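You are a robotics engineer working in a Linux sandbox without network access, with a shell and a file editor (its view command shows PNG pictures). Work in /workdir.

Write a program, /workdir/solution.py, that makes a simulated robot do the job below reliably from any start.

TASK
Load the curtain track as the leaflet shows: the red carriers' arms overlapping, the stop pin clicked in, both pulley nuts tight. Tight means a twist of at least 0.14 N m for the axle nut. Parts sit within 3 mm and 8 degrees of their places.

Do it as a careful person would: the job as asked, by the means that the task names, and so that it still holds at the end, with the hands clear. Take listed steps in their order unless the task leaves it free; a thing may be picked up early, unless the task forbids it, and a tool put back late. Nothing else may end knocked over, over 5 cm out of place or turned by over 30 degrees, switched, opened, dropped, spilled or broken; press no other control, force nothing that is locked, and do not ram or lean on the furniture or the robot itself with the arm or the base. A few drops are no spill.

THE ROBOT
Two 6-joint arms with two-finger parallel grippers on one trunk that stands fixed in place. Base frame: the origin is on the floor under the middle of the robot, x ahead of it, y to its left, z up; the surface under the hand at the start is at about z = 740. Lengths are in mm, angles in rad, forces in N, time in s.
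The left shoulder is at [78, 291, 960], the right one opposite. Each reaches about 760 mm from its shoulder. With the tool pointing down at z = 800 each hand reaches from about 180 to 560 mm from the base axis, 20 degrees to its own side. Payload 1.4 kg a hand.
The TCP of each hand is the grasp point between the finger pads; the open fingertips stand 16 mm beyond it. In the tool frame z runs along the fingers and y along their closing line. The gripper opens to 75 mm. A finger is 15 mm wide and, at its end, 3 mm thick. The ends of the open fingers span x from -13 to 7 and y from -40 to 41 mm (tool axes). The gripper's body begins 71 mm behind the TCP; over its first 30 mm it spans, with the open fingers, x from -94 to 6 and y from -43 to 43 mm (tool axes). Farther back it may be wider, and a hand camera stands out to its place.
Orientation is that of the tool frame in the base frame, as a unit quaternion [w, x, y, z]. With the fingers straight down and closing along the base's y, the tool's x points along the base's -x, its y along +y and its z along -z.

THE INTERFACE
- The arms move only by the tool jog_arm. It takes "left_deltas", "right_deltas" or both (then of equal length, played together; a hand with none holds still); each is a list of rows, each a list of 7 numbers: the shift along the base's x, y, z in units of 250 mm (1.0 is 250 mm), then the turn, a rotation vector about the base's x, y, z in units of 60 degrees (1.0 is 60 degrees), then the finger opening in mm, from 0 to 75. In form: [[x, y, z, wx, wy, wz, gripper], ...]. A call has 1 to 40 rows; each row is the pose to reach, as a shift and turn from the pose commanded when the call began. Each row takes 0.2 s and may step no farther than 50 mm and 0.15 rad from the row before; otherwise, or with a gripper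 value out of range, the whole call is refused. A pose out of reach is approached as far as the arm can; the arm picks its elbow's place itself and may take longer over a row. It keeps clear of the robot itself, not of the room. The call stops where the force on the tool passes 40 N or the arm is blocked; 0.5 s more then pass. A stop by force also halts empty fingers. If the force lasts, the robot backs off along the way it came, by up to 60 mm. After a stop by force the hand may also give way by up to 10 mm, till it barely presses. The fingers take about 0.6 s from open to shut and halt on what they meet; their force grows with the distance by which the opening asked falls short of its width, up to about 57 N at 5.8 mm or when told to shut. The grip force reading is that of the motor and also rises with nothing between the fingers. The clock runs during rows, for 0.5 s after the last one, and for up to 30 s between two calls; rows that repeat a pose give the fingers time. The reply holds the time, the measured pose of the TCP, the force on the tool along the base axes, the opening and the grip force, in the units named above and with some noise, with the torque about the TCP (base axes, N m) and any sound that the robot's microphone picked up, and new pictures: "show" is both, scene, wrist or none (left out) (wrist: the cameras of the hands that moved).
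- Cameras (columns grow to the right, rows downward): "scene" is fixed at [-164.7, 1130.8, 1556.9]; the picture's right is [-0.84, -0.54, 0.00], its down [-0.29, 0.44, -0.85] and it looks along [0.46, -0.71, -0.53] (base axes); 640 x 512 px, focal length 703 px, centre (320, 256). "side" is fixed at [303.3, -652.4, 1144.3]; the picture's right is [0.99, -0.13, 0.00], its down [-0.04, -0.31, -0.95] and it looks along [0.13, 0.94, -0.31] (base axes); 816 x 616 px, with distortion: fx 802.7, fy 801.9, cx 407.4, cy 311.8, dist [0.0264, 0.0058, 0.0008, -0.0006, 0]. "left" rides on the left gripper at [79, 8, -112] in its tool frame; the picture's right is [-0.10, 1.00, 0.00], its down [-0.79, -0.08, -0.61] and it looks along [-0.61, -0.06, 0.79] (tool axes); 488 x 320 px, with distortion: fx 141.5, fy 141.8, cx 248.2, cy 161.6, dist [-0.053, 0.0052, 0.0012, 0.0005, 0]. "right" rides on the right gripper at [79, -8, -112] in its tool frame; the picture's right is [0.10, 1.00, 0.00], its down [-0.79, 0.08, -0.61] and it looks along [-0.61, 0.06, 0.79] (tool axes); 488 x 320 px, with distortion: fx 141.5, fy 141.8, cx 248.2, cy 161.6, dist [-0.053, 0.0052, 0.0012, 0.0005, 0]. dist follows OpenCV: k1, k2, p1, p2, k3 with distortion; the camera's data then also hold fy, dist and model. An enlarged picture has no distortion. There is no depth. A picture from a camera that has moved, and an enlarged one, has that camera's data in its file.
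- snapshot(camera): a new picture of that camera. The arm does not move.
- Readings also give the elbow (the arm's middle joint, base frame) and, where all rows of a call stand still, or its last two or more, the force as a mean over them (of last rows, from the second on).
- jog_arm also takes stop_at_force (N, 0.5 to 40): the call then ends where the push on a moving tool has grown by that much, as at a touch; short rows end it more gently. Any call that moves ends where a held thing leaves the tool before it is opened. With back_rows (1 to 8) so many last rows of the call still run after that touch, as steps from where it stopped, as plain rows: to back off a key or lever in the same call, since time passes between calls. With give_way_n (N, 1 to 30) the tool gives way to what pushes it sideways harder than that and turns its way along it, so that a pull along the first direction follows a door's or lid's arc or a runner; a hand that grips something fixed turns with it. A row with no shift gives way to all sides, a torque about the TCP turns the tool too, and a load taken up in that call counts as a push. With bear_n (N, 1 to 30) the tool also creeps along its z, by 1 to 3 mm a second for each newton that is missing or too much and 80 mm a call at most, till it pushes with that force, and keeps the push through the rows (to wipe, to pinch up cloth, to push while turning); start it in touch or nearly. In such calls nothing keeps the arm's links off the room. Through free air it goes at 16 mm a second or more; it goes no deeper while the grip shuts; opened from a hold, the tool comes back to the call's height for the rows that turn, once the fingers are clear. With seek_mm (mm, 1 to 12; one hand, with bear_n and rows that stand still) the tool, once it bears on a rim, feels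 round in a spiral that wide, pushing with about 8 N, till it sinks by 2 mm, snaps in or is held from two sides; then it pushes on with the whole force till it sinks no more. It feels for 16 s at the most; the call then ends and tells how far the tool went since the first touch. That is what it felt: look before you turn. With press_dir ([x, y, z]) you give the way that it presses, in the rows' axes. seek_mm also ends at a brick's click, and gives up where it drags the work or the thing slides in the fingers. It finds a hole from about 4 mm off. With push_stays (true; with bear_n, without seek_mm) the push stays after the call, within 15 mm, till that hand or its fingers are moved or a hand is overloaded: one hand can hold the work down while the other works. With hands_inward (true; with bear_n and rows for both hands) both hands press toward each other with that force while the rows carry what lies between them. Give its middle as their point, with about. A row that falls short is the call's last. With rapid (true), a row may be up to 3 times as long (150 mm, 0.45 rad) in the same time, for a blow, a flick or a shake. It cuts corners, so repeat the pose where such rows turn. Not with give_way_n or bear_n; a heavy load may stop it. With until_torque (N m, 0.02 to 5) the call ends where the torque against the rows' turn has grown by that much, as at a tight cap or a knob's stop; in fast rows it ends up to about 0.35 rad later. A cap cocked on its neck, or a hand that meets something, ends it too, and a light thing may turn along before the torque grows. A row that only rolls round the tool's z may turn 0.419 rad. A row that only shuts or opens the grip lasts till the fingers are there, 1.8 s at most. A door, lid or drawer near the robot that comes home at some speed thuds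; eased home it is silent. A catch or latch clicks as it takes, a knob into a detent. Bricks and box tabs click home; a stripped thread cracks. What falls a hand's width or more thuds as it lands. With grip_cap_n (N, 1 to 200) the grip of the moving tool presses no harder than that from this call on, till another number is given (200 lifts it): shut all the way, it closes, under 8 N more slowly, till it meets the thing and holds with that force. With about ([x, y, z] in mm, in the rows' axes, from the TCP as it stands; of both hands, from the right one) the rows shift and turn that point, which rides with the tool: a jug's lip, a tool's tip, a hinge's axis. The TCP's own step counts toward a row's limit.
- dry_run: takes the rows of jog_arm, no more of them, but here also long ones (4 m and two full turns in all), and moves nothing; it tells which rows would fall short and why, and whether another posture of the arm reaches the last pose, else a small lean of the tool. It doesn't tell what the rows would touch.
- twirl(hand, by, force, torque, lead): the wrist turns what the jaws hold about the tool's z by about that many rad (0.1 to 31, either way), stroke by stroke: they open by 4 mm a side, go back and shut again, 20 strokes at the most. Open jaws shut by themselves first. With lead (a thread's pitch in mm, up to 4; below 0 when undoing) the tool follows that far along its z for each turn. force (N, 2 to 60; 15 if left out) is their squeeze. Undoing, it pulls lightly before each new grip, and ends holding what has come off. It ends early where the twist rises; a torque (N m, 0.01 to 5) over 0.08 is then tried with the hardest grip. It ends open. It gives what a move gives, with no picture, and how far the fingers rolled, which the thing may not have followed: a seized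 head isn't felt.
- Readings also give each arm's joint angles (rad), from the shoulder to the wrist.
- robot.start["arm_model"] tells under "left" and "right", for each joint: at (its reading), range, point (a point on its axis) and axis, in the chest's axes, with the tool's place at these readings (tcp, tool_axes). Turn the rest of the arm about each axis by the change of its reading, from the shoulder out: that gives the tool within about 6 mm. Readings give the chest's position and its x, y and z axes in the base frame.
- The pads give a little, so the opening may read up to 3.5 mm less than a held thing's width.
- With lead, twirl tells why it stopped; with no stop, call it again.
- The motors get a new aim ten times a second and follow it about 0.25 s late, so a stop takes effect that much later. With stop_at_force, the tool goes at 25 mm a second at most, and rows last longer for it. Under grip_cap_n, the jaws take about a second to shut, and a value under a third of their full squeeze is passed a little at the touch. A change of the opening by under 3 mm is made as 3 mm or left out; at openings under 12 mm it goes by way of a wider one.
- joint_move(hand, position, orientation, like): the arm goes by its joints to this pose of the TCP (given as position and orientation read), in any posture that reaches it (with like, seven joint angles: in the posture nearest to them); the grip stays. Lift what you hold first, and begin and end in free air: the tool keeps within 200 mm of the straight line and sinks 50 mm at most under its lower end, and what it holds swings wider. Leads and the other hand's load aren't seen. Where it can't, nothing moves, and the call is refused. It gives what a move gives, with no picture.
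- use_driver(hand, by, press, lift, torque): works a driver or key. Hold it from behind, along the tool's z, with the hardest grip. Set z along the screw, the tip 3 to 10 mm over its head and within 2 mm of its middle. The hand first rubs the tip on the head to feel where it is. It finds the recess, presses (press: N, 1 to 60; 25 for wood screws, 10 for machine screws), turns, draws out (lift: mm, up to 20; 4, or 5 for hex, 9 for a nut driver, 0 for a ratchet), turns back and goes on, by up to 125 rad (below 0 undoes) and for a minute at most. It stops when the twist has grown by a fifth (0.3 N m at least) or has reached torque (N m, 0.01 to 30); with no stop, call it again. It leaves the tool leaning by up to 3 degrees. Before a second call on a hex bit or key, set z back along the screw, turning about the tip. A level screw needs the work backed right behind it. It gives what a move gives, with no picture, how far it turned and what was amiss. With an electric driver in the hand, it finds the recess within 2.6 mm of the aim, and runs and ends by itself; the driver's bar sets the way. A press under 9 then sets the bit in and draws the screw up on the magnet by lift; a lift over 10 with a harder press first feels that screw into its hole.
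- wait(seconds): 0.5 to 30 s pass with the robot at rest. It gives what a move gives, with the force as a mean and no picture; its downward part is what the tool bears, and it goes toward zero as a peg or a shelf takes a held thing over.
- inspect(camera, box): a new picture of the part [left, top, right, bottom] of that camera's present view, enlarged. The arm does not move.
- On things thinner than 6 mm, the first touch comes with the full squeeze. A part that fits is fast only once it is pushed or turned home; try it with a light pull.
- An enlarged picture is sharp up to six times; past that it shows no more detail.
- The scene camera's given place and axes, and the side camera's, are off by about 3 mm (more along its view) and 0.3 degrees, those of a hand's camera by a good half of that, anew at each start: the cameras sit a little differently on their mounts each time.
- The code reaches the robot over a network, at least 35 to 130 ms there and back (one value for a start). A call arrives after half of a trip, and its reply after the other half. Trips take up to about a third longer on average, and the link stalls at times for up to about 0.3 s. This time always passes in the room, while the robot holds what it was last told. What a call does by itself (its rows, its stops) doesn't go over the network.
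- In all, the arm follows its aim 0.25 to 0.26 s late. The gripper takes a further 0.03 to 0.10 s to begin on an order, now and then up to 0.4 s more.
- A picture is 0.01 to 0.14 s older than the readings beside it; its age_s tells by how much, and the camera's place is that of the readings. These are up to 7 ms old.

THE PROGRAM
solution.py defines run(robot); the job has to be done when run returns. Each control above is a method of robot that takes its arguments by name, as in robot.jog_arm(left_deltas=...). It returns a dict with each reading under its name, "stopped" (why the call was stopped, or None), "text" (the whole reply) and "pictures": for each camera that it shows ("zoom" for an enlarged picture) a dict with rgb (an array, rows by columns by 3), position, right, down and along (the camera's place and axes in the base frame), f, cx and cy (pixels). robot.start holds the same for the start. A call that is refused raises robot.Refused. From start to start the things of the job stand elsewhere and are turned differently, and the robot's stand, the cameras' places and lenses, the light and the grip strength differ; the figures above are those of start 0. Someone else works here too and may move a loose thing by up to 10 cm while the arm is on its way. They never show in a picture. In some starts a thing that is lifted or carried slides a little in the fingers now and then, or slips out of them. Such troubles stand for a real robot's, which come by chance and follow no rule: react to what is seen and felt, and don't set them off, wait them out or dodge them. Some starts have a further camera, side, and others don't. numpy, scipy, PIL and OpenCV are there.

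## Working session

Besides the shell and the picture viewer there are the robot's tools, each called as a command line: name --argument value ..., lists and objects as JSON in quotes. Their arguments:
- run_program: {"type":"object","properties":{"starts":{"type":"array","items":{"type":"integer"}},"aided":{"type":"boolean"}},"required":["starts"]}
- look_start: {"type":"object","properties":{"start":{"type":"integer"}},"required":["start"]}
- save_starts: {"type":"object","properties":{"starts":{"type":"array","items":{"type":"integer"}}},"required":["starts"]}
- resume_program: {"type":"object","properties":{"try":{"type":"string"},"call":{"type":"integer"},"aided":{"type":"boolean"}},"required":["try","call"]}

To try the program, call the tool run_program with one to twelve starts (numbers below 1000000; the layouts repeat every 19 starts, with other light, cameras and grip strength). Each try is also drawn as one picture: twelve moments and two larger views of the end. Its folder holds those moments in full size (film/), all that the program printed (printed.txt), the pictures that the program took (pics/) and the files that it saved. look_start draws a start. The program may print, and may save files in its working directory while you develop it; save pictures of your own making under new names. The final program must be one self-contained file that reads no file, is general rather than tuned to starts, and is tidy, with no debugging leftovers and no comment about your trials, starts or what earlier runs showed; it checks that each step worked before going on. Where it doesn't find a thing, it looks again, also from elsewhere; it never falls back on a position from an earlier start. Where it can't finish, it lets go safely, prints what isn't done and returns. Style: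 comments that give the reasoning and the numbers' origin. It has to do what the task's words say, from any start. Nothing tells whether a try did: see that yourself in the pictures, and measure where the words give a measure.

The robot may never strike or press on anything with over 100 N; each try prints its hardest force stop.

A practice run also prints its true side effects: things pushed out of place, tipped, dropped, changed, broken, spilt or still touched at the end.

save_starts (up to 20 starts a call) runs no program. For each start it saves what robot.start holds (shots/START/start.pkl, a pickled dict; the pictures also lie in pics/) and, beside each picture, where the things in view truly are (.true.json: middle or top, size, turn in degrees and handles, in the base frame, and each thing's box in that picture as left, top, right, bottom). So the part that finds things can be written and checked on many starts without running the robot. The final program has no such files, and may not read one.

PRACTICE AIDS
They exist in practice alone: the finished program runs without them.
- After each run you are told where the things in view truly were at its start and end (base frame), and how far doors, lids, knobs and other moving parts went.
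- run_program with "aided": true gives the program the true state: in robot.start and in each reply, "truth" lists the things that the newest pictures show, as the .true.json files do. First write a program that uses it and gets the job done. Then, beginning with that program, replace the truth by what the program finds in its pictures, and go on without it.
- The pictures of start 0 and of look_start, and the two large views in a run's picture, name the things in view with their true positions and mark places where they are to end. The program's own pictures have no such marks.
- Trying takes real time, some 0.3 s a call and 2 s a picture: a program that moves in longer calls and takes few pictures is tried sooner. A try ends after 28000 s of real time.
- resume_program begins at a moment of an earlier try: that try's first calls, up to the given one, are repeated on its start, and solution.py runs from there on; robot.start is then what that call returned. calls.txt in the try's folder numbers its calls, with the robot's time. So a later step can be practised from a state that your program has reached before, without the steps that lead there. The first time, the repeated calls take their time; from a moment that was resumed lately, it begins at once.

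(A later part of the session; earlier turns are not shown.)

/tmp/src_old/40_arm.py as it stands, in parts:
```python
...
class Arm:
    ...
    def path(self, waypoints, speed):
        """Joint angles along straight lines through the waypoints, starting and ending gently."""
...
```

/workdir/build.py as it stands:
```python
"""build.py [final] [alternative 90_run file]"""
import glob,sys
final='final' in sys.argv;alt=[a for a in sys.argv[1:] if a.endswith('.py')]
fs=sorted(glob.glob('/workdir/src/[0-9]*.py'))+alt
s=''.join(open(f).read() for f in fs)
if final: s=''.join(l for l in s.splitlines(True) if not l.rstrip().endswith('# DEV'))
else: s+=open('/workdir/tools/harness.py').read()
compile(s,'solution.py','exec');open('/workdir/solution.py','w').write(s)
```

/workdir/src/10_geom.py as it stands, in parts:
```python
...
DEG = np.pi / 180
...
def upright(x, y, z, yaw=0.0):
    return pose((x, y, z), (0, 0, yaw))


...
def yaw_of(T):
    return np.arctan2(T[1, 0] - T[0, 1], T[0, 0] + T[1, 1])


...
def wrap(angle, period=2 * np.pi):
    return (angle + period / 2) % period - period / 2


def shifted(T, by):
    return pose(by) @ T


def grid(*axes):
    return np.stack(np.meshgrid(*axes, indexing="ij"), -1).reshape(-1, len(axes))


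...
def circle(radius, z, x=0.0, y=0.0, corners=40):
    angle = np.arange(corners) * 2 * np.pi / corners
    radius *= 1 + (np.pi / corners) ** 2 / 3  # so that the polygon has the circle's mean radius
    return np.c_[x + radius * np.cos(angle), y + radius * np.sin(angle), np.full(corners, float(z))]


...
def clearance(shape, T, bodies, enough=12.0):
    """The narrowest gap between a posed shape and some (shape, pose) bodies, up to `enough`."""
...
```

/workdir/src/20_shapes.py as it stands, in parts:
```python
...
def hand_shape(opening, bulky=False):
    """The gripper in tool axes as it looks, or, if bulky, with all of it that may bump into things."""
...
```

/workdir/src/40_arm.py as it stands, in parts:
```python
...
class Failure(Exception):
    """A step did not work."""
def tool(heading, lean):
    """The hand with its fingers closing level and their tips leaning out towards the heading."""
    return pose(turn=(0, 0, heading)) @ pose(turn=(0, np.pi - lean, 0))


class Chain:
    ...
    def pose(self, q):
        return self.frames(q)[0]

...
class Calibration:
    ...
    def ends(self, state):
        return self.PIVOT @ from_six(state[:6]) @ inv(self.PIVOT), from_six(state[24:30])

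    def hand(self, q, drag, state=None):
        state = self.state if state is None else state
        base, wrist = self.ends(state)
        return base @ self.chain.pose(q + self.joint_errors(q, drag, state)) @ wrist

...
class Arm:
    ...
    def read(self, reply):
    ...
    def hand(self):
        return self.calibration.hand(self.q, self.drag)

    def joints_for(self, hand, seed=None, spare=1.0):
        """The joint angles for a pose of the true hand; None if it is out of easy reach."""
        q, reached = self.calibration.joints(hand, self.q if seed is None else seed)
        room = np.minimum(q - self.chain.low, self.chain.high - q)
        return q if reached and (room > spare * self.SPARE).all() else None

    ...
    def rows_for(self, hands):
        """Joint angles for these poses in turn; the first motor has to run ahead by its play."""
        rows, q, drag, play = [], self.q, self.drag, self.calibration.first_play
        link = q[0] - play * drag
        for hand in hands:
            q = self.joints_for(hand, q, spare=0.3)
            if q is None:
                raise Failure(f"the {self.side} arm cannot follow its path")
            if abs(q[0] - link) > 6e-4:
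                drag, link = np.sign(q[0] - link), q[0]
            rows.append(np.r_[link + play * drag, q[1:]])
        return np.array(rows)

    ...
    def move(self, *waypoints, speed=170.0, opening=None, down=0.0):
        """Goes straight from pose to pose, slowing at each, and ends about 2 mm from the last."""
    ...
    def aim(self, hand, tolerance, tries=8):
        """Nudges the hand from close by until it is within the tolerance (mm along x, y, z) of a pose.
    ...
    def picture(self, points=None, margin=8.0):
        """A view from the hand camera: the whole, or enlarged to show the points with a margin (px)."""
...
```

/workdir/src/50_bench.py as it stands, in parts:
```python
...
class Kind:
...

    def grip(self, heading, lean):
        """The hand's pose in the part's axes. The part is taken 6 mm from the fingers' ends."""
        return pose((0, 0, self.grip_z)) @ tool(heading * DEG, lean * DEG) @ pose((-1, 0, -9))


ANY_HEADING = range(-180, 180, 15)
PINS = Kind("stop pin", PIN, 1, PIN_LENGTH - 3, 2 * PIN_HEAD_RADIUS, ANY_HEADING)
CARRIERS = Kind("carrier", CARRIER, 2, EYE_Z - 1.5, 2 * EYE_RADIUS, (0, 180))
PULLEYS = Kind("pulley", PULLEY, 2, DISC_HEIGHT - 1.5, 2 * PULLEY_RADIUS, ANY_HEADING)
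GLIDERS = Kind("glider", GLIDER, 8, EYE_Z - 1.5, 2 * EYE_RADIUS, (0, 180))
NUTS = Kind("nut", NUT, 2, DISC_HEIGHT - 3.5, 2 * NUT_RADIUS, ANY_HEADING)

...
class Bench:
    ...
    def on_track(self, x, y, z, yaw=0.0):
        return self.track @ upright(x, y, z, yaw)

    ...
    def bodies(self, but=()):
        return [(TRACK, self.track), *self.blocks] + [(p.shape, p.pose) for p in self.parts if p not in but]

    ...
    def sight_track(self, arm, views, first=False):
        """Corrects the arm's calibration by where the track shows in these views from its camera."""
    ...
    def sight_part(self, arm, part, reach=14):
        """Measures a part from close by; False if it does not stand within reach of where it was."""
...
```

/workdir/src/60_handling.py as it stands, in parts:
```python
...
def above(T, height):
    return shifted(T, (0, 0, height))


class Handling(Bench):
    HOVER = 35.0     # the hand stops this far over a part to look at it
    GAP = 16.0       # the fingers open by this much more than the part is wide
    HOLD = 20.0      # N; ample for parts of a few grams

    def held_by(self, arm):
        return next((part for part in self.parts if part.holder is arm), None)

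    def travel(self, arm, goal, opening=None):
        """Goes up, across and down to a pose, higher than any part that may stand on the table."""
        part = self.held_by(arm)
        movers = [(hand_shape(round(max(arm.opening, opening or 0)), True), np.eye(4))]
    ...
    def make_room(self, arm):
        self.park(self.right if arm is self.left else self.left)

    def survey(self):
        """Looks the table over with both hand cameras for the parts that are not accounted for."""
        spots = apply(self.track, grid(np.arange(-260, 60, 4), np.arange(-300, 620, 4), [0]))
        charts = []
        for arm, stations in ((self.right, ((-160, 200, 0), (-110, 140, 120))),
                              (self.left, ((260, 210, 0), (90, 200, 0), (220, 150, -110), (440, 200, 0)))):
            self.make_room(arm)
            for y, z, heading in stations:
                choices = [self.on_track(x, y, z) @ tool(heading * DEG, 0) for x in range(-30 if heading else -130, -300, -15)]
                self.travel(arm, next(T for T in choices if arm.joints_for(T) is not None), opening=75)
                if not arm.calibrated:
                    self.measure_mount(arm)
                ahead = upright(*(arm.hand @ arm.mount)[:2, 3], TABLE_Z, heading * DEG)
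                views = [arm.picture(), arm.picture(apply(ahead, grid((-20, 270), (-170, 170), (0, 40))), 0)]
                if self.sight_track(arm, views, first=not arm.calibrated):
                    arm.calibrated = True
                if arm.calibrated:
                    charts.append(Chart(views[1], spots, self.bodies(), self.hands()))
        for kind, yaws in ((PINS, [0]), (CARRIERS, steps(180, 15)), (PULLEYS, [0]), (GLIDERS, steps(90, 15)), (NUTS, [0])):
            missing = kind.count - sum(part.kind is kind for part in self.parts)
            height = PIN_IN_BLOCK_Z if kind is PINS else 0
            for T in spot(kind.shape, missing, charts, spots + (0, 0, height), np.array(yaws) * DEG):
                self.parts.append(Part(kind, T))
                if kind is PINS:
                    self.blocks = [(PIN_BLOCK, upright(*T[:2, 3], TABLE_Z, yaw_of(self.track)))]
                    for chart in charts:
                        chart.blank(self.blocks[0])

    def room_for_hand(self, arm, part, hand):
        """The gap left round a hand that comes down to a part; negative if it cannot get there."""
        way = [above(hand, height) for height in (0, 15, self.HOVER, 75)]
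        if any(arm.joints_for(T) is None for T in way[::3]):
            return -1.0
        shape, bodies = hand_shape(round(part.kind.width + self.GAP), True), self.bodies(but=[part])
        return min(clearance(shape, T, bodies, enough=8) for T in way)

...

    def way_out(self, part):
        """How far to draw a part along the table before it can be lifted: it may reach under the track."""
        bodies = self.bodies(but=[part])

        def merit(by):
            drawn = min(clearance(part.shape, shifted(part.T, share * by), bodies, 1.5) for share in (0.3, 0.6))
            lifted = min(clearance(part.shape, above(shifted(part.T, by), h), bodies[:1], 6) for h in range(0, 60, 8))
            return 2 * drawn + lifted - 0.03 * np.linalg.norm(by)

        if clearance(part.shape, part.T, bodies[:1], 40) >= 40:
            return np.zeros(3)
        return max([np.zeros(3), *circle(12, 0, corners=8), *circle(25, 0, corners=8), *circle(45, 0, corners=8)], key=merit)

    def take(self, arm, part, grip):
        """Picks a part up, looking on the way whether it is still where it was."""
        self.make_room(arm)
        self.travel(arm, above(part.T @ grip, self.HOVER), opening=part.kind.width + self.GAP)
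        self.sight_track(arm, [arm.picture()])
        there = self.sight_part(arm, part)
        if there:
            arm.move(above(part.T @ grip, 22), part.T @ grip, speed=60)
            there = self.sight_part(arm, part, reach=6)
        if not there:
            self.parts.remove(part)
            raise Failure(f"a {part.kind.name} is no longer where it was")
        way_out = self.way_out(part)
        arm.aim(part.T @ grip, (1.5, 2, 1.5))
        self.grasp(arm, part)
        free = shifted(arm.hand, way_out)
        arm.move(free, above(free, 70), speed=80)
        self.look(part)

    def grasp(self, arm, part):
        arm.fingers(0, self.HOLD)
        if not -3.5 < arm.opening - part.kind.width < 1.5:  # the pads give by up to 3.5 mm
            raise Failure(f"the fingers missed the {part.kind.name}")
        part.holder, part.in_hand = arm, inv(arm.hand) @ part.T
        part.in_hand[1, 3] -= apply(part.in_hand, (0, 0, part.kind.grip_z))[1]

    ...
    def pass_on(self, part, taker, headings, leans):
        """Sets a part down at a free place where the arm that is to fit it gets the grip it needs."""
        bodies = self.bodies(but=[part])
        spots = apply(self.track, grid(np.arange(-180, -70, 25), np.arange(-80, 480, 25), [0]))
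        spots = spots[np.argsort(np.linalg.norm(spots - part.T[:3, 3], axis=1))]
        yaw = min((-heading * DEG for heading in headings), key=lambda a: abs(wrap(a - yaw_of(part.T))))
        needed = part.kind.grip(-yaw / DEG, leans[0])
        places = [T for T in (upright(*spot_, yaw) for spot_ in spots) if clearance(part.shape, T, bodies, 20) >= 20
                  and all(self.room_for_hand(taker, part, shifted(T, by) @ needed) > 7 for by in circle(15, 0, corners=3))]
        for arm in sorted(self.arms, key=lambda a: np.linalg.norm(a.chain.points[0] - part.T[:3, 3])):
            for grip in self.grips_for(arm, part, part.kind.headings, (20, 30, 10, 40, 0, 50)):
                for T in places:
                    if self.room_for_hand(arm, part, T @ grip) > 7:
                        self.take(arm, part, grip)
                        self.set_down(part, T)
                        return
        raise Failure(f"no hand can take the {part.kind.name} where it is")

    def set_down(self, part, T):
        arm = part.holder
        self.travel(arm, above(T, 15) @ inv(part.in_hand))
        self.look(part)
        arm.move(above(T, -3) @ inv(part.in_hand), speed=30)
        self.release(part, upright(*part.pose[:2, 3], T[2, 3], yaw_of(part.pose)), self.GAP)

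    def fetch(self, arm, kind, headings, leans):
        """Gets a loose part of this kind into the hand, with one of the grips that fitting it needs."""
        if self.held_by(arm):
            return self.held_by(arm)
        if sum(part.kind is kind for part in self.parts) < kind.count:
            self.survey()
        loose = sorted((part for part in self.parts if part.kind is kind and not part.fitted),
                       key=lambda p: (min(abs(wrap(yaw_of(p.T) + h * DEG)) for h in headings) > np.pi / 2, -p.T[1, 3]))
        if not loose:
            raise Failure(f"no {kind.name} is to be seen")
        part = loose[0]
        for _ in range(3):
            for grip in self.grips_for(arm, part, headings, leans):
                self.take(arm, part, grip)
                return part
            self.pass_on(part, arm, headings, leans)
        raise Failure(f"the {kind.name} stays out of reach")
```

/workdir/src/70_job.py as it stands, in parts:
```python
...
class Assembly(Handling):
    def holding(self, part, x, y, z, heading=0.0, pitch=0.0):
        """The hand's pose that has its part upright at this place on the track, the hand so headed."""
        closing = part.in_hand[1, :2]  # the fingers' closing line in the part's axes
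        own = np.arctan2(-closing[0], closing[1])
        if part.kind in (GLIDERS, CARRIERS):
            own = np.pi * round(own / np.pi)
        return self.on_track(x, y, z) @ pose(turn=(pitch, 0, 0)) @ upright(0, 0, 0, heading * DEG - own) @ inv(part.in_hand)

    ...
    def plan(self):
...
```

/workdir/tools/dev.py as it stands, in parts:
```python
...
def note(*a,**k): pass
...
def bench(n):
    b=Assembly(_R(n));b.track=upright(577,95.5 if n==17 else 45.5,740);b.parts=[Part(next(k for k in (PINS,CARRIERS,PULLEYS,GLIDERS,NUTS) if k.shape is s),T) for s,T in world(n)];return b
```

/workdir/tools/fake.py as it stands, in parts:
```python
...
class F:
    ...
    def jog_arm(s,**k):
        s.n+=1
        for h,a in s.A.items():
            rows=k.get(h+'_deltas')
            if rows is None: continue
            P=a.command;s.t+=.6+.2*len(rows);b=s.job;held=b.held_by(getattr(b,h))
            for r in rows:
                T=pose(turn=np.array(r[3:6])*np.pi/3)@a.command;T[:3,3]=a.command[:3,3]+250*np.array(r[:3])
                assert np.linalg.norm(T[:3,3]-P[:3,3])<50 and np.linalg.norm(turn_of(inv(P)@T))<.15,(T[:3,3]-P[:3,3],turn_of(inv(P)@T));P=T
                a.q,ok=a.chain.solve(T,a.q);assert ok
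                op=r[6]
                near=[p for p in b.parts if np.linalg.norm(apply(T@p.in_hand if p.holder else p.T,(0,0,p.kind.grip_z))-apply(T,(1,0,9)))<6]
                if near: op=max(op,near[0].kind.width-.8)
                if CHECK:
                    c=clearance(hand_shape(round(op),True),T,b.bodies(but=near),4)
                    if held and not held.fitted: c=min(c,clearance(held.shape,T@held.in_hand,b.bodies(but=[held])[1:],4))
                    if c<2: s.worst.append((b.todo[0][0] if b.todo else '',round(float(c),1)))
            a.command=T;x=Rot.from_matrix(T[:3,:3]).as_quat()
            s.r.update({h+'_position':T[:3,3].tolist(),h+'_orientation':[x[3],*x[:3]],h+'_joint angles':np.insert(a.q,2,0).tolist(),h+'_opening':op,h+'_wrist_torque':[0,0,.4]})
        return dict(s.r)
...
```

```bash
cd /workdir && cat > /tmp/chk.py <<'EOF'
import sys;sys.path.insert(0,'/workdir/tools')
from dev import *
for n in range(19):
    b=bench(n);print(n,b.left.q,b.right.q,b.left.chain.points[0],b.right.hand[:3,3])
print(b.left.chain.low,b.left.chain.high)
for n,xy in ((0,(597,22)),(1,(546,251)),(4,(547,88)),(7,(539,248)),(8,(602,13)),(9,(523,113)),(10,(547,231)),(11,(544,12)),(9,(605,215))):
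    b=bench(n);p=min(b.parts,key=lambda p:np.linalg.norm(p.T[:2,3]-xy));print(n,p.kind.name,p.T[:2,3],round(yaw_of(p.T)/DEG))
    h0=0 if abs(yaw_of(p.T))<1.6 else 180
    for gap,back,up,lean in ((16,0,0,38),(16,2,1.5,38),(9,2,1.5,38),(9,5,1.5,38),(9,2,1.5,20),(9,2,1.5,50)):
        print('  ',gap,back,up,lean,[round(float(min(clearance(hand_shape(20+gap,True),above(p.T@upright(0,0,0,(h0+d)*DEG)@pose((-back,0,up))@p.kind.grip(0,lean),h),b.bodies([p])) for h in(0,10,20,35))),1) for d in(-24,-12,0,12,24)])
EOF
OMP_NUM_THREADS=1 python /tmp/chk.py
```

```text
0 [0.49 0.19 1.6  1.34 1.56 0.49] [0.57 0.33 1.43 1.38 1.57 0.57] [ 60.  300.2 919.1] [ 316.3 -105.8  983.8]
1 [-0.67  0.08  1.73  1.32  1.59 -0.66] [0.57 0.33 1.42 1.38 1.57 0.57] [ 60.  299.9 919. ] [ 317.7 -105.2  984.2]
2 [-0.62  0.08  1.73  1.32  1.58 -0.62] [0.75 0.24 1.54 1.36 1.57 0.74] [ 60.1 300.2 919. ] [263.9 -72.4 983.7]
3 [-0.68  0.08  1.63  1.43  1.59 -0.67] [0.53 0.26 1.52 1.36 1.58 0.53] [ 60.1 300.1 919.1] [ 311.3 -127.   984.4]
4 [0.22 0.15 1.65 1.36 1.56 0.22] [0.57 0.32 1.44 1.37 1.56 0.56] [ 59.8 299.9 919.3] [ 315.8 -107.6  984.3]
5 [-0.65  0.08  1.73  1.32  1.58 -0.65] [0.56 0.31 1.45 1.38 1.56 0.56] [ 59.9 299.9 919.2] [ 314.9 -109.   983.9]
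6 [-0.66  0.08  1.74  1.32  1.58 -0.65] [0.52 0.23 1.55 1.35 1.56 0.52] [ 60.  300.  919.1] [ 305.3 -132.1  983.8]
7 [-0.62  0.08  1.73  1.33  1.58 -0.62] [0.56 0.31 1.45 1.38 1.57 0.56] [ 60.1 300.  919.1] [ 315.1 -110.2  984.1]
8 [0.52 0.23 1.55 1.36 1.56 0.51] [0.48 0.17 1.63 1.34 1.56 0.48] [ 60.  300.  919.1] [ 296.7 -151.8  984. ]
9 [0.43 0.1  1.62 1.42 1.56 0.43] [0.76 0.28 1.49 1.37 1.58 0.75] [ 59.8 299.8 919. ] [266.9 -63.9 983.5]
10 [0.24 0.17 1.62 1.35 1.58 0.24] [-0.49  0.09  1.73  1.32  1.59 -0.48] [ 59.9 300.1 919.1] [ 276.  -441.6  979.8]
11 [0.26 0.2  1.58 1.35 1.56 0.26] [0.73 0.21 1.49 1.43 1.56 0.72] [ 60.1 299.8 919.1] [ 259.5  -80.8 1004.3]
12 [-0.65  0.08  1.73  1.32  1.59 -0.64] [0.71 0.2  1.39 1.52 1.58 0.71] [ 59.9 300.  919.1] [ 263.4  -87.9 1032.8]
13 [-0.68  0.09  1.72  1.33  1.58 -0.68] [0.7  0.14 1.53 1.46 1.56 0.69] [ 60.1 300.1 919.2] [ 251.8 -101.3 1015.7]
14 [0.23 0.17 1.54 1.45 1.57 0.23] [-0.46  0.09  1.71  1.33  1.58 -0.45] [ 59.9 299.7 919.2] [ 282.5 -434.3  983.9]
15 [-0.65  0.08  1.73  1.32  1.58 -0.65] [0.71 0.18 1.44 1.51 1.56 0.7 ] [ 60.  299.9 919.2] [ 255.9  -93.2 1028.4]
16 [-0.64  0.08  1.59  1.46  1.58 -0.63] [0.75 0.28 1.36 1.51 1.58 0.75] [ 59.9 300.  919.1] [ 265.5  -67.4 1017.6]
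17 [0.18 0.27 1.5  1.38 1.58 0.18] [-0.45  0.1   1.72  1.32  1.58 -0.44] [ 60.  299.8 919.1] [ 285.5 -431.7  980.4]
18 [0.24 0.17 1.62 1.33 1.57 0.24] [0.75 0.26 1.49 1.36 1.58 0.75] [ 60.  300.1 919.2] [269.9 -65.  989. ]
[-2.58 -1.54  0.24 -1.54  0.03 -2.06] [3.02 2.06 3.05 1.54 3.11 2.06]
0 glider [597.  22.] 0
   16 0 0 38 [-1.8, -2.8, -1.0, -1.3, -1.4]
   16 2 1.5 38 [-1.8, -2.8, -1.3, -1.3, -1.3]
   9 2 1.5 38 [-1.8, -0.5, -1.5, -1.3, -1.3]
   9 5 1.5 38 [-2.8, -1.3, -1.5, -1.3, -1.3]
   9 2 1.5 20 [-0.4, -0.4, -1.5, -1.3, -1.3]
   9 2 1.5 50 [-2.7, -1.7, -1.5, -1.4, -1.4]
1 carrier [545.82 251.5 ] -151
   16 0 0 38 [2.7, -1.4, -2.3, -2.3, -2.5]
   16 2 1.5 38 [4.4, 0.4, -2.2, -1.9, -2.5]
   9 2 1.5 38 [4.7, 1.4, -1.4, -2.0, -2.3]
   9 5 1.5 38 [7.4, 3.6, 1.1, -1.4, -2.1]
   9 2 1.5 20 [0.1, -1.6, -1.8, -2.0, -2.5]
   9 2 1.5 50 [-4.6, 2.0, -0.5, -1.3, -2.0]
4 glider [547.  88.] 32
   16 0 0 38 [0.4, -1.4, -2.1, -2.2, -2.8]
   16 2 1.5 38 [2.3, -1.4, -2.1, -2.2, -2.5]
   9 2 1.5 38 [2.7, -0.5, -1.5, -1.6, -2.0]
   9 5 1.5 38 [5.3, 2.2, -0.8, -1.6, -1.8]
   9 2 1.5 20 [-1.8, -1.8, -2.1, -1.7, -2.3]
   9 2 1.5 50 [-5.3, 0.3, -1.3, -1.7, -1.8]
7 carrier [539.36 248.18] -32
   16 0 0 38 [-2.2, -1.3, 0.6, 3.8, 7.2]
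   16 2 1.5 38 [-1.4, -0.3, 2.2, 4.8, 9.2]
   9 2 1.5 38 [0.9, 1.7, 3.8, 5.8, 9.6]
   9 5 1.5 38 [2.3, 3.9, 5.2, 7.9, 12.0]
   9 2 1.5 20 [-1.0, -1.1, 0.1, 1.7, 4.5]
   9 2 1.5 50 [2.0, 3.1, 4.3, 6.5, 10.0]
8 glider [602.  13.] -21
   16 0 0 38 [4.9, 4.5, 1.4, 2.7, 1.3]
   16 2 1.5 38 [4.7, 3.9, 1.6, 3.1, 0.6]
   9 2 1.5 38 [3.3, 2.8, 3.4, 3.1, 0.8]
   9 5 1.5 38 [1.3, 1.5, 2.9, 1.0, -1.6]
   9 2 1.5 20 [2.9, 5.4, 5.3, 2.8, 0.4]
   9 2 1.5 50 [1.2, -0.7, 0.7, 2.0, 0.7]
9 glider [523. 113.] -35
   16 0 0 38 [0.2, -1.9, -1.9, -0.0, 2.0]
   16 2 1.5 38 [-0.4, -0.8, -0.3, 1.7, 3.6]
   9 2 1.5 38 [0.8, -0.7, 0.7, 2.1, 3.6]
   9 5 1.5 38 [-0.6, 0.6, 1.9, 3.6, 5.1]
   9 2 1.5 20 [0.2, 0.1, 1.3, 2.1, 2.9]
   9 2 1.5 50 [1.1, 0.2, 0.2, 2.1, 0.8]
10 carrier [546.88 231.04] -156
   16 0 0 38 [3.5, -0.8, -1.9, -2.4, -2.4]
   16 2 1.5 38 [5.5, 1.1, -1.8, -2.3, -2.3]
   9 2 1.5 38 [5.5, 1.7, -1.4, -1.4, -2.0]
   9 5 1.5 38 [8.5, 4.3, 1.0, -1.4, -1.9]
   9 2 1.5 20 [0.5, -1.3, -2.5, -1.8, -1.9]
   9 2 1.5 50 [-4.8, 2.5, -0.5, -4.6, -1.9]
11 glider [544.  12.] -21
   16 0 0 38 [-1.3, -0.4, 1.5, 3.8, 7.4]
   16 2 1.5 38 [0.3, 1.9, 3.5, 5.3, 9.4]
   9 2 1.5 38 [1.4, 2.2, 3.6, 5.8, 9.2]
   9 5 1.5 38 [2.2, 3.6, 5.4, 8.7, 12.0]
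   9 2 1.5 20 [0.4, 1.1, 2.7, 5.0, 7.6]
   9 2 1.5 50 [-4.9, 3.3, 4.7, 6.5, 9.7]
9 carrier [603.54 203.09] 173
   16 0 0 38 [-2.7, -2.5, -2.4, -2.5, -2.5]
   16 2 1.5 38 [-2.7, -2.5, -2.1, -2.2, -2.5]
   9 2 1.5 38 [-2.1, -2.4, -1.8, -2.0, -2.4]
   9 5 1.5 38 [-1.8, -2.5, -1.9, -2.1, -2.4]
   9 2 1.5 20 [-2.4, -2.3, -1.6, -1.7, -2.4]
   9 2 1.5 50 [-2.8, -2.5, -1.8, -2.1, -2.4]
```

```bash
cd /workdir && python - <<'EOF'
p='src/40_arm.py';s=open(p).read()
s=s.replace("self.joints_for(hand, q, spare=0.3)","self.joints_for(hand, q, spare=0)")
open(p,'w').write(s)
p='src/50_bench.py';s=open(p).read()
s=s.replace('''    def grip(self, heading, lean):
        """The hand's pose in the part's axes. The part is taken 6 mm from the fingers' ends."""
        return pose((0, 0, self.grip_z)) @ tool(heading * DEG, lean * DEG) @ pose((-1, 0, -9))
''','''    def grip(self, heading, lean, forward=0.0):
        """The hand's pose in the part's axes. The part is taken 6 mm from the fingers' ends."""
        return upright(0, 0, self.grip_z, heading * DEG) @ pose((forward, 0, 0)) @ tool(0, lean * DEG) @ pose((-1, 0, -9))
''')
open(p,'w').write(s)
p='src/60_handling.py';s=open(p).read()
a=s.index('    def room_for_hand');b=s.index('    def way_out')
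s=s[:a]+'''    def reaches(self, arm, hand, way_out=(0, 0, 0)):
        free = shifted(hand, way_out)
        return all(arm.joints_for(T) is not None for T in (hand, free, above(free, 75)))

    def room_for_hand(self, part, hand, gap):
        """How near a hand that comes down to a part passes to other things, up to ROOM."""
        shape, bodies = hand_shape(round(part.kind.width + gap), True), self.bodies(but=[part])
        return min(clearance(shape, above(hand, height), bodies, self.ROOM) for height in (0, 10, 20, self.HOVER))

    def grips_for(self, arm, part, headings, leans, least_room):
        """The grips by which an arm can take a part, best first.

        Where room is short the fingers open less, and sit a little askew or off the part's middle.
        """
        outward = part.T[:2, 3] - arm.chain.points[0, :2]
        natural = (np.arctan2(outward[1], outward[0]) - yaw_of(part.T)) / DEG
        way_out, grips = self.way_out(part), []
        for heading, lean, skew in grid(headings, leans, (0, -12, 12) if part.kind in RUNNERS else [0]):
            if not self.reaches(arm, part.T @ part.kind.grip(heading + skew, lean), way_out):
                continue
            for gap, forward in grid((self.GAP, 9), (0, -3, 3, -6, 6)):
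                T = part.kind.grip(heading + skew, lean, forward)
                room = self.room_for_hand(part, part.T @ T, gap)
                fuss = (abs(wrap(heading - natural, 360)) / 50 + abs(lean - leans[0]) / 20 + abs(skew) / 10
                        + abs(forward) / 6 + (self.GAP - gap) / 10)
                if room > least_room:
                    grips.append(Grip(room - fuss, T, gap, room))
                if room >= self.ROOM:
                    break
        return sorted(grips, key=lambda grip: -grip.merit)

'''+s[b:]
s=s.replace('''class Handling(Bench):''','''Grip = namedtuple("Grip", "merit T gap room")


class Handling(Bench):''')
s=s.replace('''    HOLD = 20.0''','''    ROOM = 6.0       # a gap that plain moves are sure to keep
    HOLD = 20.0''')
a=s.index('        self.travel(arm, above(part.T @ grip, self.HOVER)');b=s.index('        self.grasp(arm, part)')
s=s[:a]+'''        self.travel(arm, above(part.T @ grip.T, self.HOVER), opening=part.kind.width + grip.gap)
        self.sight_track(arm, [arm.picture()])
        there = self.sight_part(arm, part)
        if there:
            arm.move(above(part.T @ grip.T, 28), speed=60)
            if grip.room < self.ROOM or grip.gap < self.GAP:
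                arm.aim(above(part.T @ grip.T, 28), (1, 1, 4))
            arm.move(part.T @ grip.T, speed=50)
            there = self.sight_part(arm, part, reach=6)
        if not there:
            self.parts.remove(part)
            raise Failure(f"a {part.kind.name} is no longer where it was")
        way_out = self.way_out(part)
        arm.aim(part.T @ grip.T, (1.5, 2, 1.5), tries=4)
'''+s[b:]
a=s.index('        places = [T for T');b=s.index('        raise Failure(f"no hand')
s=s[:a]+'''        places = [T for T in (upright(*spot_, yaw) for spot_ in spots) if clearance(part.shape, T, bodies, 20) >= 20
                  and all(self.reaches(taker, shifted(T, by) @ needed) for by in circle(15, 0, corners=3))]
        for arm in sorted(self.arms, key=lambda a: np.linalg.norm(a.chain.points[0] - part.T[:3, 3])):
            for grip in self.grips_for(arm, part, part.kind.headings, (25, 20, 30, 10, 40, 0, 50), least_room=0.5):
                for T in places:
                    if self.reaches(arm, T @ grip.T) and self.room_for_hand(part, T @ grip.T, self.GAP) >= self.ROOM:
                        self.take(arm, part, grip)
                        self.set_down(part, T)
                        return
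'''+s[b:]
s=s.replace("self.grips_for(arm, part, headings, leans):","self.grips_for(arm, part, headings, leans, least_room=2):")
s=s.replace('''        self.make_room(arm)
        self.travel(arm, above(part.T @ grip.T''','''        note("TAKE", arm.side, part.kind.name, part.T[:3, 3], yaw_of(part.T) / DEG, grip.merit, grip.gap, grip.room)  # DEV
        self.make_room(arm)
        self.travel(arm, above(part.T @ grip.T''')
open(p,'w').write(s)
p='src/50_bench.py';s=open(p).read()
s=s.replace('''ANY_HEADING)


class Part''','''ANY_HEADING)
RUNNERS = (GLIDERS, CARRIERS)


class Part''')
open(p,'w').write(s)
p='src/10_geom.py';s=open(p).read()
s="from collections import namedtuple\n"+s
open(p,'w').write(s)
p='src/70_job.py';s=open(p).read()
s=s.replace("in (GLIDERS, CARRIERS)","in RUNNERS")
open(p,'w').write(s)
EOF
python build.py && (OMP_NUM_THREADS=1 CHECK=1 python tools/fake.py 0 1 2 3 4 5 6 7 8 9 > /tmp/f1 2>&1 & OMP_NUM_THREADS=1 CHECK=1 python tools/fake.py 10 11 12 13 14 15 16 17 18 >/tmp/f2 2>&1; wait); cat /tmp/f1 /tmp/f2 | cut -c1-250
```

```text
   pass_on glider [597.  22.] 0 -> [496.99  15.51]
0 left: [] sim 293 calls 185 cpu 15 [('runner 7 (glider)', 0.5)]
runner 6 (carrier): the fingers missed the carrier
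   pass_on glider [552.  21.] -33 runner 7 (glider): the fingers missed the glider
   pass_on glider [552.  21.] -33 runner 7 (glider): the fingers missed the glider
   pass_on glider [552.  21.] -33 runner 7 (glider): the fingers missed the glider
   pass_on glider [552.  21.] -33 runner 7 (glider): the fingers missed the glider
1 left: ['runner 7 (glider)', 'runner 8 (glider)', 'runner 9 (glider)', 'runner 10 (glider)'] sim 224 calls 146 cpu 30 [('runner 6 (carrier)', -2.9), ('runner 6 (carrier)', 1.7), ('runner 6 (carrier)', 1.8), ('runner 7 (glider)', -2.9), ('runner 7 (g
2 left: [] sim 277 calls 176 cpu 8 []
3 left: [] sim 276 calls 176 cpu 8 []
   pass_on glider [ 546. -144.] -22 -> [496.99 -34.5 ]
4 left: [] sim 302 calls 187 cpu 11 [('runner 3 (glider)', 1.2)]
   pass_on glider [588. -47.] 11 -> [496.99 -34.5 ]
5 left: [] sim 301 calls 187 cpu 10 []
6 left: [] sim 278 calls 176 cpu 6 []
runner 5 (carrier): the fingers missed the carrier
   pass_on glider [564. -60.] 30 -> [496.99 -34.5 ]
   pass_on glider [ 466. -156.] 18 -> [471.99 -34.51]
7 left: [] sim 331 calls 204 cpu 12 [('runner 5 (carrier)', -2.4)]
8 left: [] sim 280 calls 176 cpu 7 [('runner 7 (glider)', 1.2), ('runner 7 (glider)', 1.3)]
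runner 4 (glider): the fingers missed the glider
runner 4 (glider): the fingers missed the glider
runner 4 (glider): the fingers missed the glider
runner 4 (glider): the fingers missed the glider
9 left: ['runner 4 (glider)', 'runner 5 (carrier)', 'runner 6 (carrier)', 'runner 7 (glider)', 'runner 8 (glider)', 'runner 9 (glider)', 'runner 10 (glider)'] sim 131 calls 86 cpu 7 [('runner 4 (glider)', -2.9)]
runner 6 (carrier): the fingers missed the carrier
runner 6 (carrier): the fingers missed the carrier
runner 6 (carrier): the fingers missed the carrier
10 left: [] sim 299 calls 194 cpu 10 [('runner 6 (carrier)', -2.9), ('runner 6 (carrier)', 1.7), ('runner 6 (carrier)', 1.8)]
runner 8 (glider): the fingers missed the glider
runner 8 (glider): the fingers missed the glider
runner 8 (glider): the fingers missed the glider
runner 8 (glider): the fingers missed the glider
11 left: ['runner 8 (glider)', 'runner 9 (glider)', 'runner 10 (glider)'] sim 241 calls 156 cpu 7 [('runner 8 (glider)', -2.4)]
   pass_on glider [ 524. -118.] 32 -> [496.99 -34.5 ]
12 left: [] sim 301 calls 187 cpu 10 []
   pass_on glider [533. -60.] 29 -> [496.99 -34.5 ]
13 left: [] sim 302 calls 187 cpu 15 []
   pass_on glider [ 517. -123.] 11 -> [496.99 -34.5 ]
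14 left: [] sim 299 calls 187 cpu 10 []
   pass_on glider [ 516. -127.] 13 -> [496.99 -34.5 ]
15 left: [] sim 300 calls 187 cpu 10 []
   pass_on glider [571. -72.] 9 -> [496.99 -34.5 ]
16 left: [] sim 302 calls 187 cpu 10 []
17 left: [] sim 277 calls 176 cpu 6 []
18 left: [] sim 277 calls 176 cpu 6 []
```

```bash
cd /workdir && sed -i 's/apply(T,(1,0,9)))<6\]/apply(T,(1,0,9)))<8]/' tools/fake.py && cat > /tmp/chk.py <<'EOF'
import sys;sys.path.insert(0,'/workdir/tools')
from dev import *
for n in (0,17):
    b=bench(n);b.plan();b.parts=[Part(t[2],b.on_track(0,t[4],40,t[3][0]*DEG)) for t in b.todo]
    for kind,at,arms,leans in ((PINS,(0,20.8,33),(b.right,b.left),(25,30,35,40,45,50,55,60)),(NUTS,(52,40,55.4),(b.left,b.right),(28,32,36,40,45,50)),(NUTS,(52,330,55.4),(b.left,),(24,28,32,36,40))):
      p=Part(kind,b.on_track(*at))
      for arm in arms:
        for lean in leans:
            print(n,kind.name,at[1],arm.side,lean,' '.join('%d:%.0f'%(h,b.room_for_hand(p,p.T@kind.grip(h,lean),10)) for h in range(-100,130,10) if all(arm.joints_for(above(p.T@kind.grip(h,lean),z)) is not None for z in(0,30))))
EOF
OMP_NUM_THREADS=1 python /tmp/chk.py
```

```text
0 stop pin 20.8 right 25 
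0 stop pin 20.8 right 30 
0 stop pin 20.8 right 35 
0 stop pin 20.8 right 40 10:-3 20:-3 30:-3 40:-1 50:2 60:2
0 stop pin 20.8 right 45 0:-3 10:-3 20:-3 30:-3 40:-1 50:2 60:2 70:2
0 stop pin 20.8 right 50 -10:-3 0:-3 10:-3 20:-3 30:-3 40:-0 50:2 60:2 70:2 80:2
0 stop pin 20.8 right 55 -10:-3 0:-3 10:-3 20:-3 30:-3 40:-0 50:2 60:2 70:2 80:2
0 stop pin 20.8 right 60 -20:-3 -10:-3 0:-3 10:-3 20:-3 30:-3 40:-0 50:2 60:2 70:2 80:2 90:2
0 stop pin 20.8 left 25 -60:2 -50:-1 -40:-3 -30:-4 -20:-4 -10:-4 0:-3 10:-3
0 stop pin 20.8 left 30 -70:2 -60:1 -50:-2 -40:-3 -30:-4 -20:-4 -10:-4 0:-3 10:-3 20:-3
0 stop pin 20.8 left 35 -80:2 -70:2 -60:0 -50:-3 -40:-3 -30:-4 -20:-3 -10:-3 0:-3 10:-3 20:-3 30:-3
0 stop pin 20.8 left 40 -80:2 -70:2 -60:-0 -50:-4 -40:-4 -30:-4 -20:-3 -10:-3 0:-3 10:-3 20:-3 30:-3 40:-1
0 stop pin 20.8 left 45 -90:-8 -80:-0 -70:2 -60:-1 -50:-4 -40:-4 -30:-4 -20:-3 -10:-3 0:-3 10:-3 20:-3 30:-3 40:-1
0 stop pin 20.8 left 50 -90:-12 -80:-3 -70:2 -60:-1 -50:-4 -40:-4 -30:-4 -20:-3 -10:-3 0:-3 10:-3 20:-3 30:-3 40:-0
0 stop pin 20.8 left 55 -90:-12 -80:-5 -70:-2 -60:-5 -50:-5 -40:-4 -30:-4 -20:-3 -10:-3 0:-3 10:-3 20:-3 30:-3 40:-0
0 stop pin 20.8 left 60 -90:-13 -80:-12 -70:-4 -60:-7 -50:-5 -40:-4 -30:-3 -20:-3 -10:-3 0:-3 10:-3 20:-3 30:-3 40:-0
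0 nut 40 left 28 
0 nut 40 left 32 -40:6 -30:6 -20:6 -10:6
0 nut 40 left 36 -50:5 -40:5 -30:6 -20:6 -10:6 0:6 10:6
0 nut 40 left 40 -60:1 -50:3 -40:3 -30:6 -20:6 -10:6 0:6 10:6 20:6
0 nut 40 left 45 -70:-6 -60:-3 -50:1 -40:0 -30:4 -20:5 -10:6 0:6 10:4 20:4 30:4
0 nut 40 left 50 -70:-7 -60:-5 -50:-0 -40:-3 -30:-1 -20:2 -10:5 0:5 10:1 20:2 30:0
0 nut 40 right 28 
0 nut 40 right 32 
0 nut 40 right 36 
0 nut 40 right 40 
0 nut 40 right 45 
0 nut 40 right 50 30:0 40:-2
0 nut 330 left 24 -10:6 0:6 10:6 20:6
0 nut 330 left 28 -30:6 -20:6 -10:6 0:6 10:6 20:6 30:6 40:6 50:6
0 nut 330 left 32 -40:6 -30:6 -20:6 -10:6 0:6 10:6 20:6 30:6 40:6 50:6
0 nut 330 left 36 -50:6 -40:6 -30:5 -20:6 -10:6 0:6 10:6 20:6 30:5 40:5 50:6 60:6
0 nut 330 left 40 -50:5 -40:5 -30:3 -20:6 -10:6 0:6 10:6 20:6 30:3 40:4 50:6 60:4
17 stop pin 20.8 right 25 
17 stop pin 20.8 right 30 
17 stop pin 20.8 right 35 
17 stop pin 20.8 right 40 
17 stop pin 20.8 right 45 30:-3 40:-1 50:2
17 stop pin 20.8 right 50 10:-3 20:-3 30:-3 40:-0 50:2 60:2 70:2
17 stop pin 20.8 right 55 0:-3 10:-3 20:-3 30:-3 40:-0 50:2 60:2 70:2
17 stop pin 20.8 right 60 0:-3 10:-3 20:-3 30:-3 40:-0 50:2 60:2 70:2 80:2
17 stop pin 20.8 left 25 -70:2 -60:2 -50:-1 -40:-3 -30:-4 -20:-4 -10:-4 0:-3 10:-3 20:-3 30:-3
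17 stop pin 20.8 left 30 -80:2 -70:2 -60:1 -50:-2 -40:-3 -30:-4 -20:-4 -10:-4 0:-3 10:-3 20:-3 30:-3 40:-3
17 stop pin 20.8 left 35 -80:2 -70:2 -60:0 -50:-3 -40:-3 -30:-4 -20:-3 -10:-3 0:-3 10:-3 20:-3 30:-3 40:-2 50:1
17 stop pin 20.8 left 40 -90:2 -80:2 -70:2 -60:-0 -50:-4 -40:-4 -30:-4 -20:-3 -10:-3 0:-3 10:-3 20:-3 30:-3 40:-1 50:2
17 stop pin 20.8 left 45 -90:-8 -80:-0 -70:2 -60:-1 -50:-4 -40:-4 -30:-4 -20:-3 -10:-3 0:-3 10:-3 20:-3 30:-3 40:-1 50:2
17 stop pin 20.8 left 50 -90:-12 -80:-3 -70:2 -60:-1 -50:-4 -40:-4 -30:-4 -20:-3 -10:-3 0:-3 10:-3 20:-3 30:-3 40:-0 50:2
17 stop pin 20.8 left 55 -90:-12 -80:-5 -70:-2 -60:-5 -50:-5 -40:-4 -30:-4 -20:-3 -10:-3 0:-3 10:-3 20:-3 30:-3 40:-0 50:2
17 stop pin 20.8 left 60 -90:-13 -80:-12 -70:-4 -60:-7 -50:-5 -40:-4 -30:-3 -20:-3 -10:-3 0:-3 10:-3 20:-3 30:-3 40:-0 50:2
17 nut 40 left 28 -30:6 -20:6 -10:6 0:6
17 nut 40 left 32 -50:6 -40:6 -30:6 -20:6 -10:6 0:6 10:6 20:6
17 nut 40 left 36 -60:6 -50:5 -40:5 -30:6 -20:6 -10:6 0:6 10:6 20:6 30:6
17 nut 40 left 40 -60:1 -50:3 -40:3 -30:6 -20:6 -10:6 0:6 10:6 20:6 30:6
17 nut 40 left 45 -70:-6 -60:-3 -50:1 -40:0 -30:4 -20:5 -10:6 0:6 10:4 20:4 30:4 40:1
17 nut 40 left 50 -70:-7 -60:-5 -50:-0 -40:-3 -30:-1 -20:2 -10:5 0:5 10:1 20:2 30:0 40:-2
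17 nut 40 right 28 
17 nut 40 right 32 
17 nut 40 right 36 
17 nut 40 right 40 
17 nut 40 right 45 
17 nut 40 right 50 
17 nut 330 left 24 
17 nut 330 left 28 -20:6 -10:6 0:6 10:6 20:6 30:6 40:6
17 nut 330 left 32 -30:6 -20:6 -10:6 0:6 10:6 20:6 30:6 40:6 50:6
17 nut 330 left 36 -40:6 -30:5 -20:6 -10:6 0:6 10:6 20:6 30:5 40:5 50:6 60:6
17 nut 330 left 40 -40:5 -30:3 -20:6 -10:6 0:6 10:6 20:6 30:3 40:4 50:6 60:4 70:5
```

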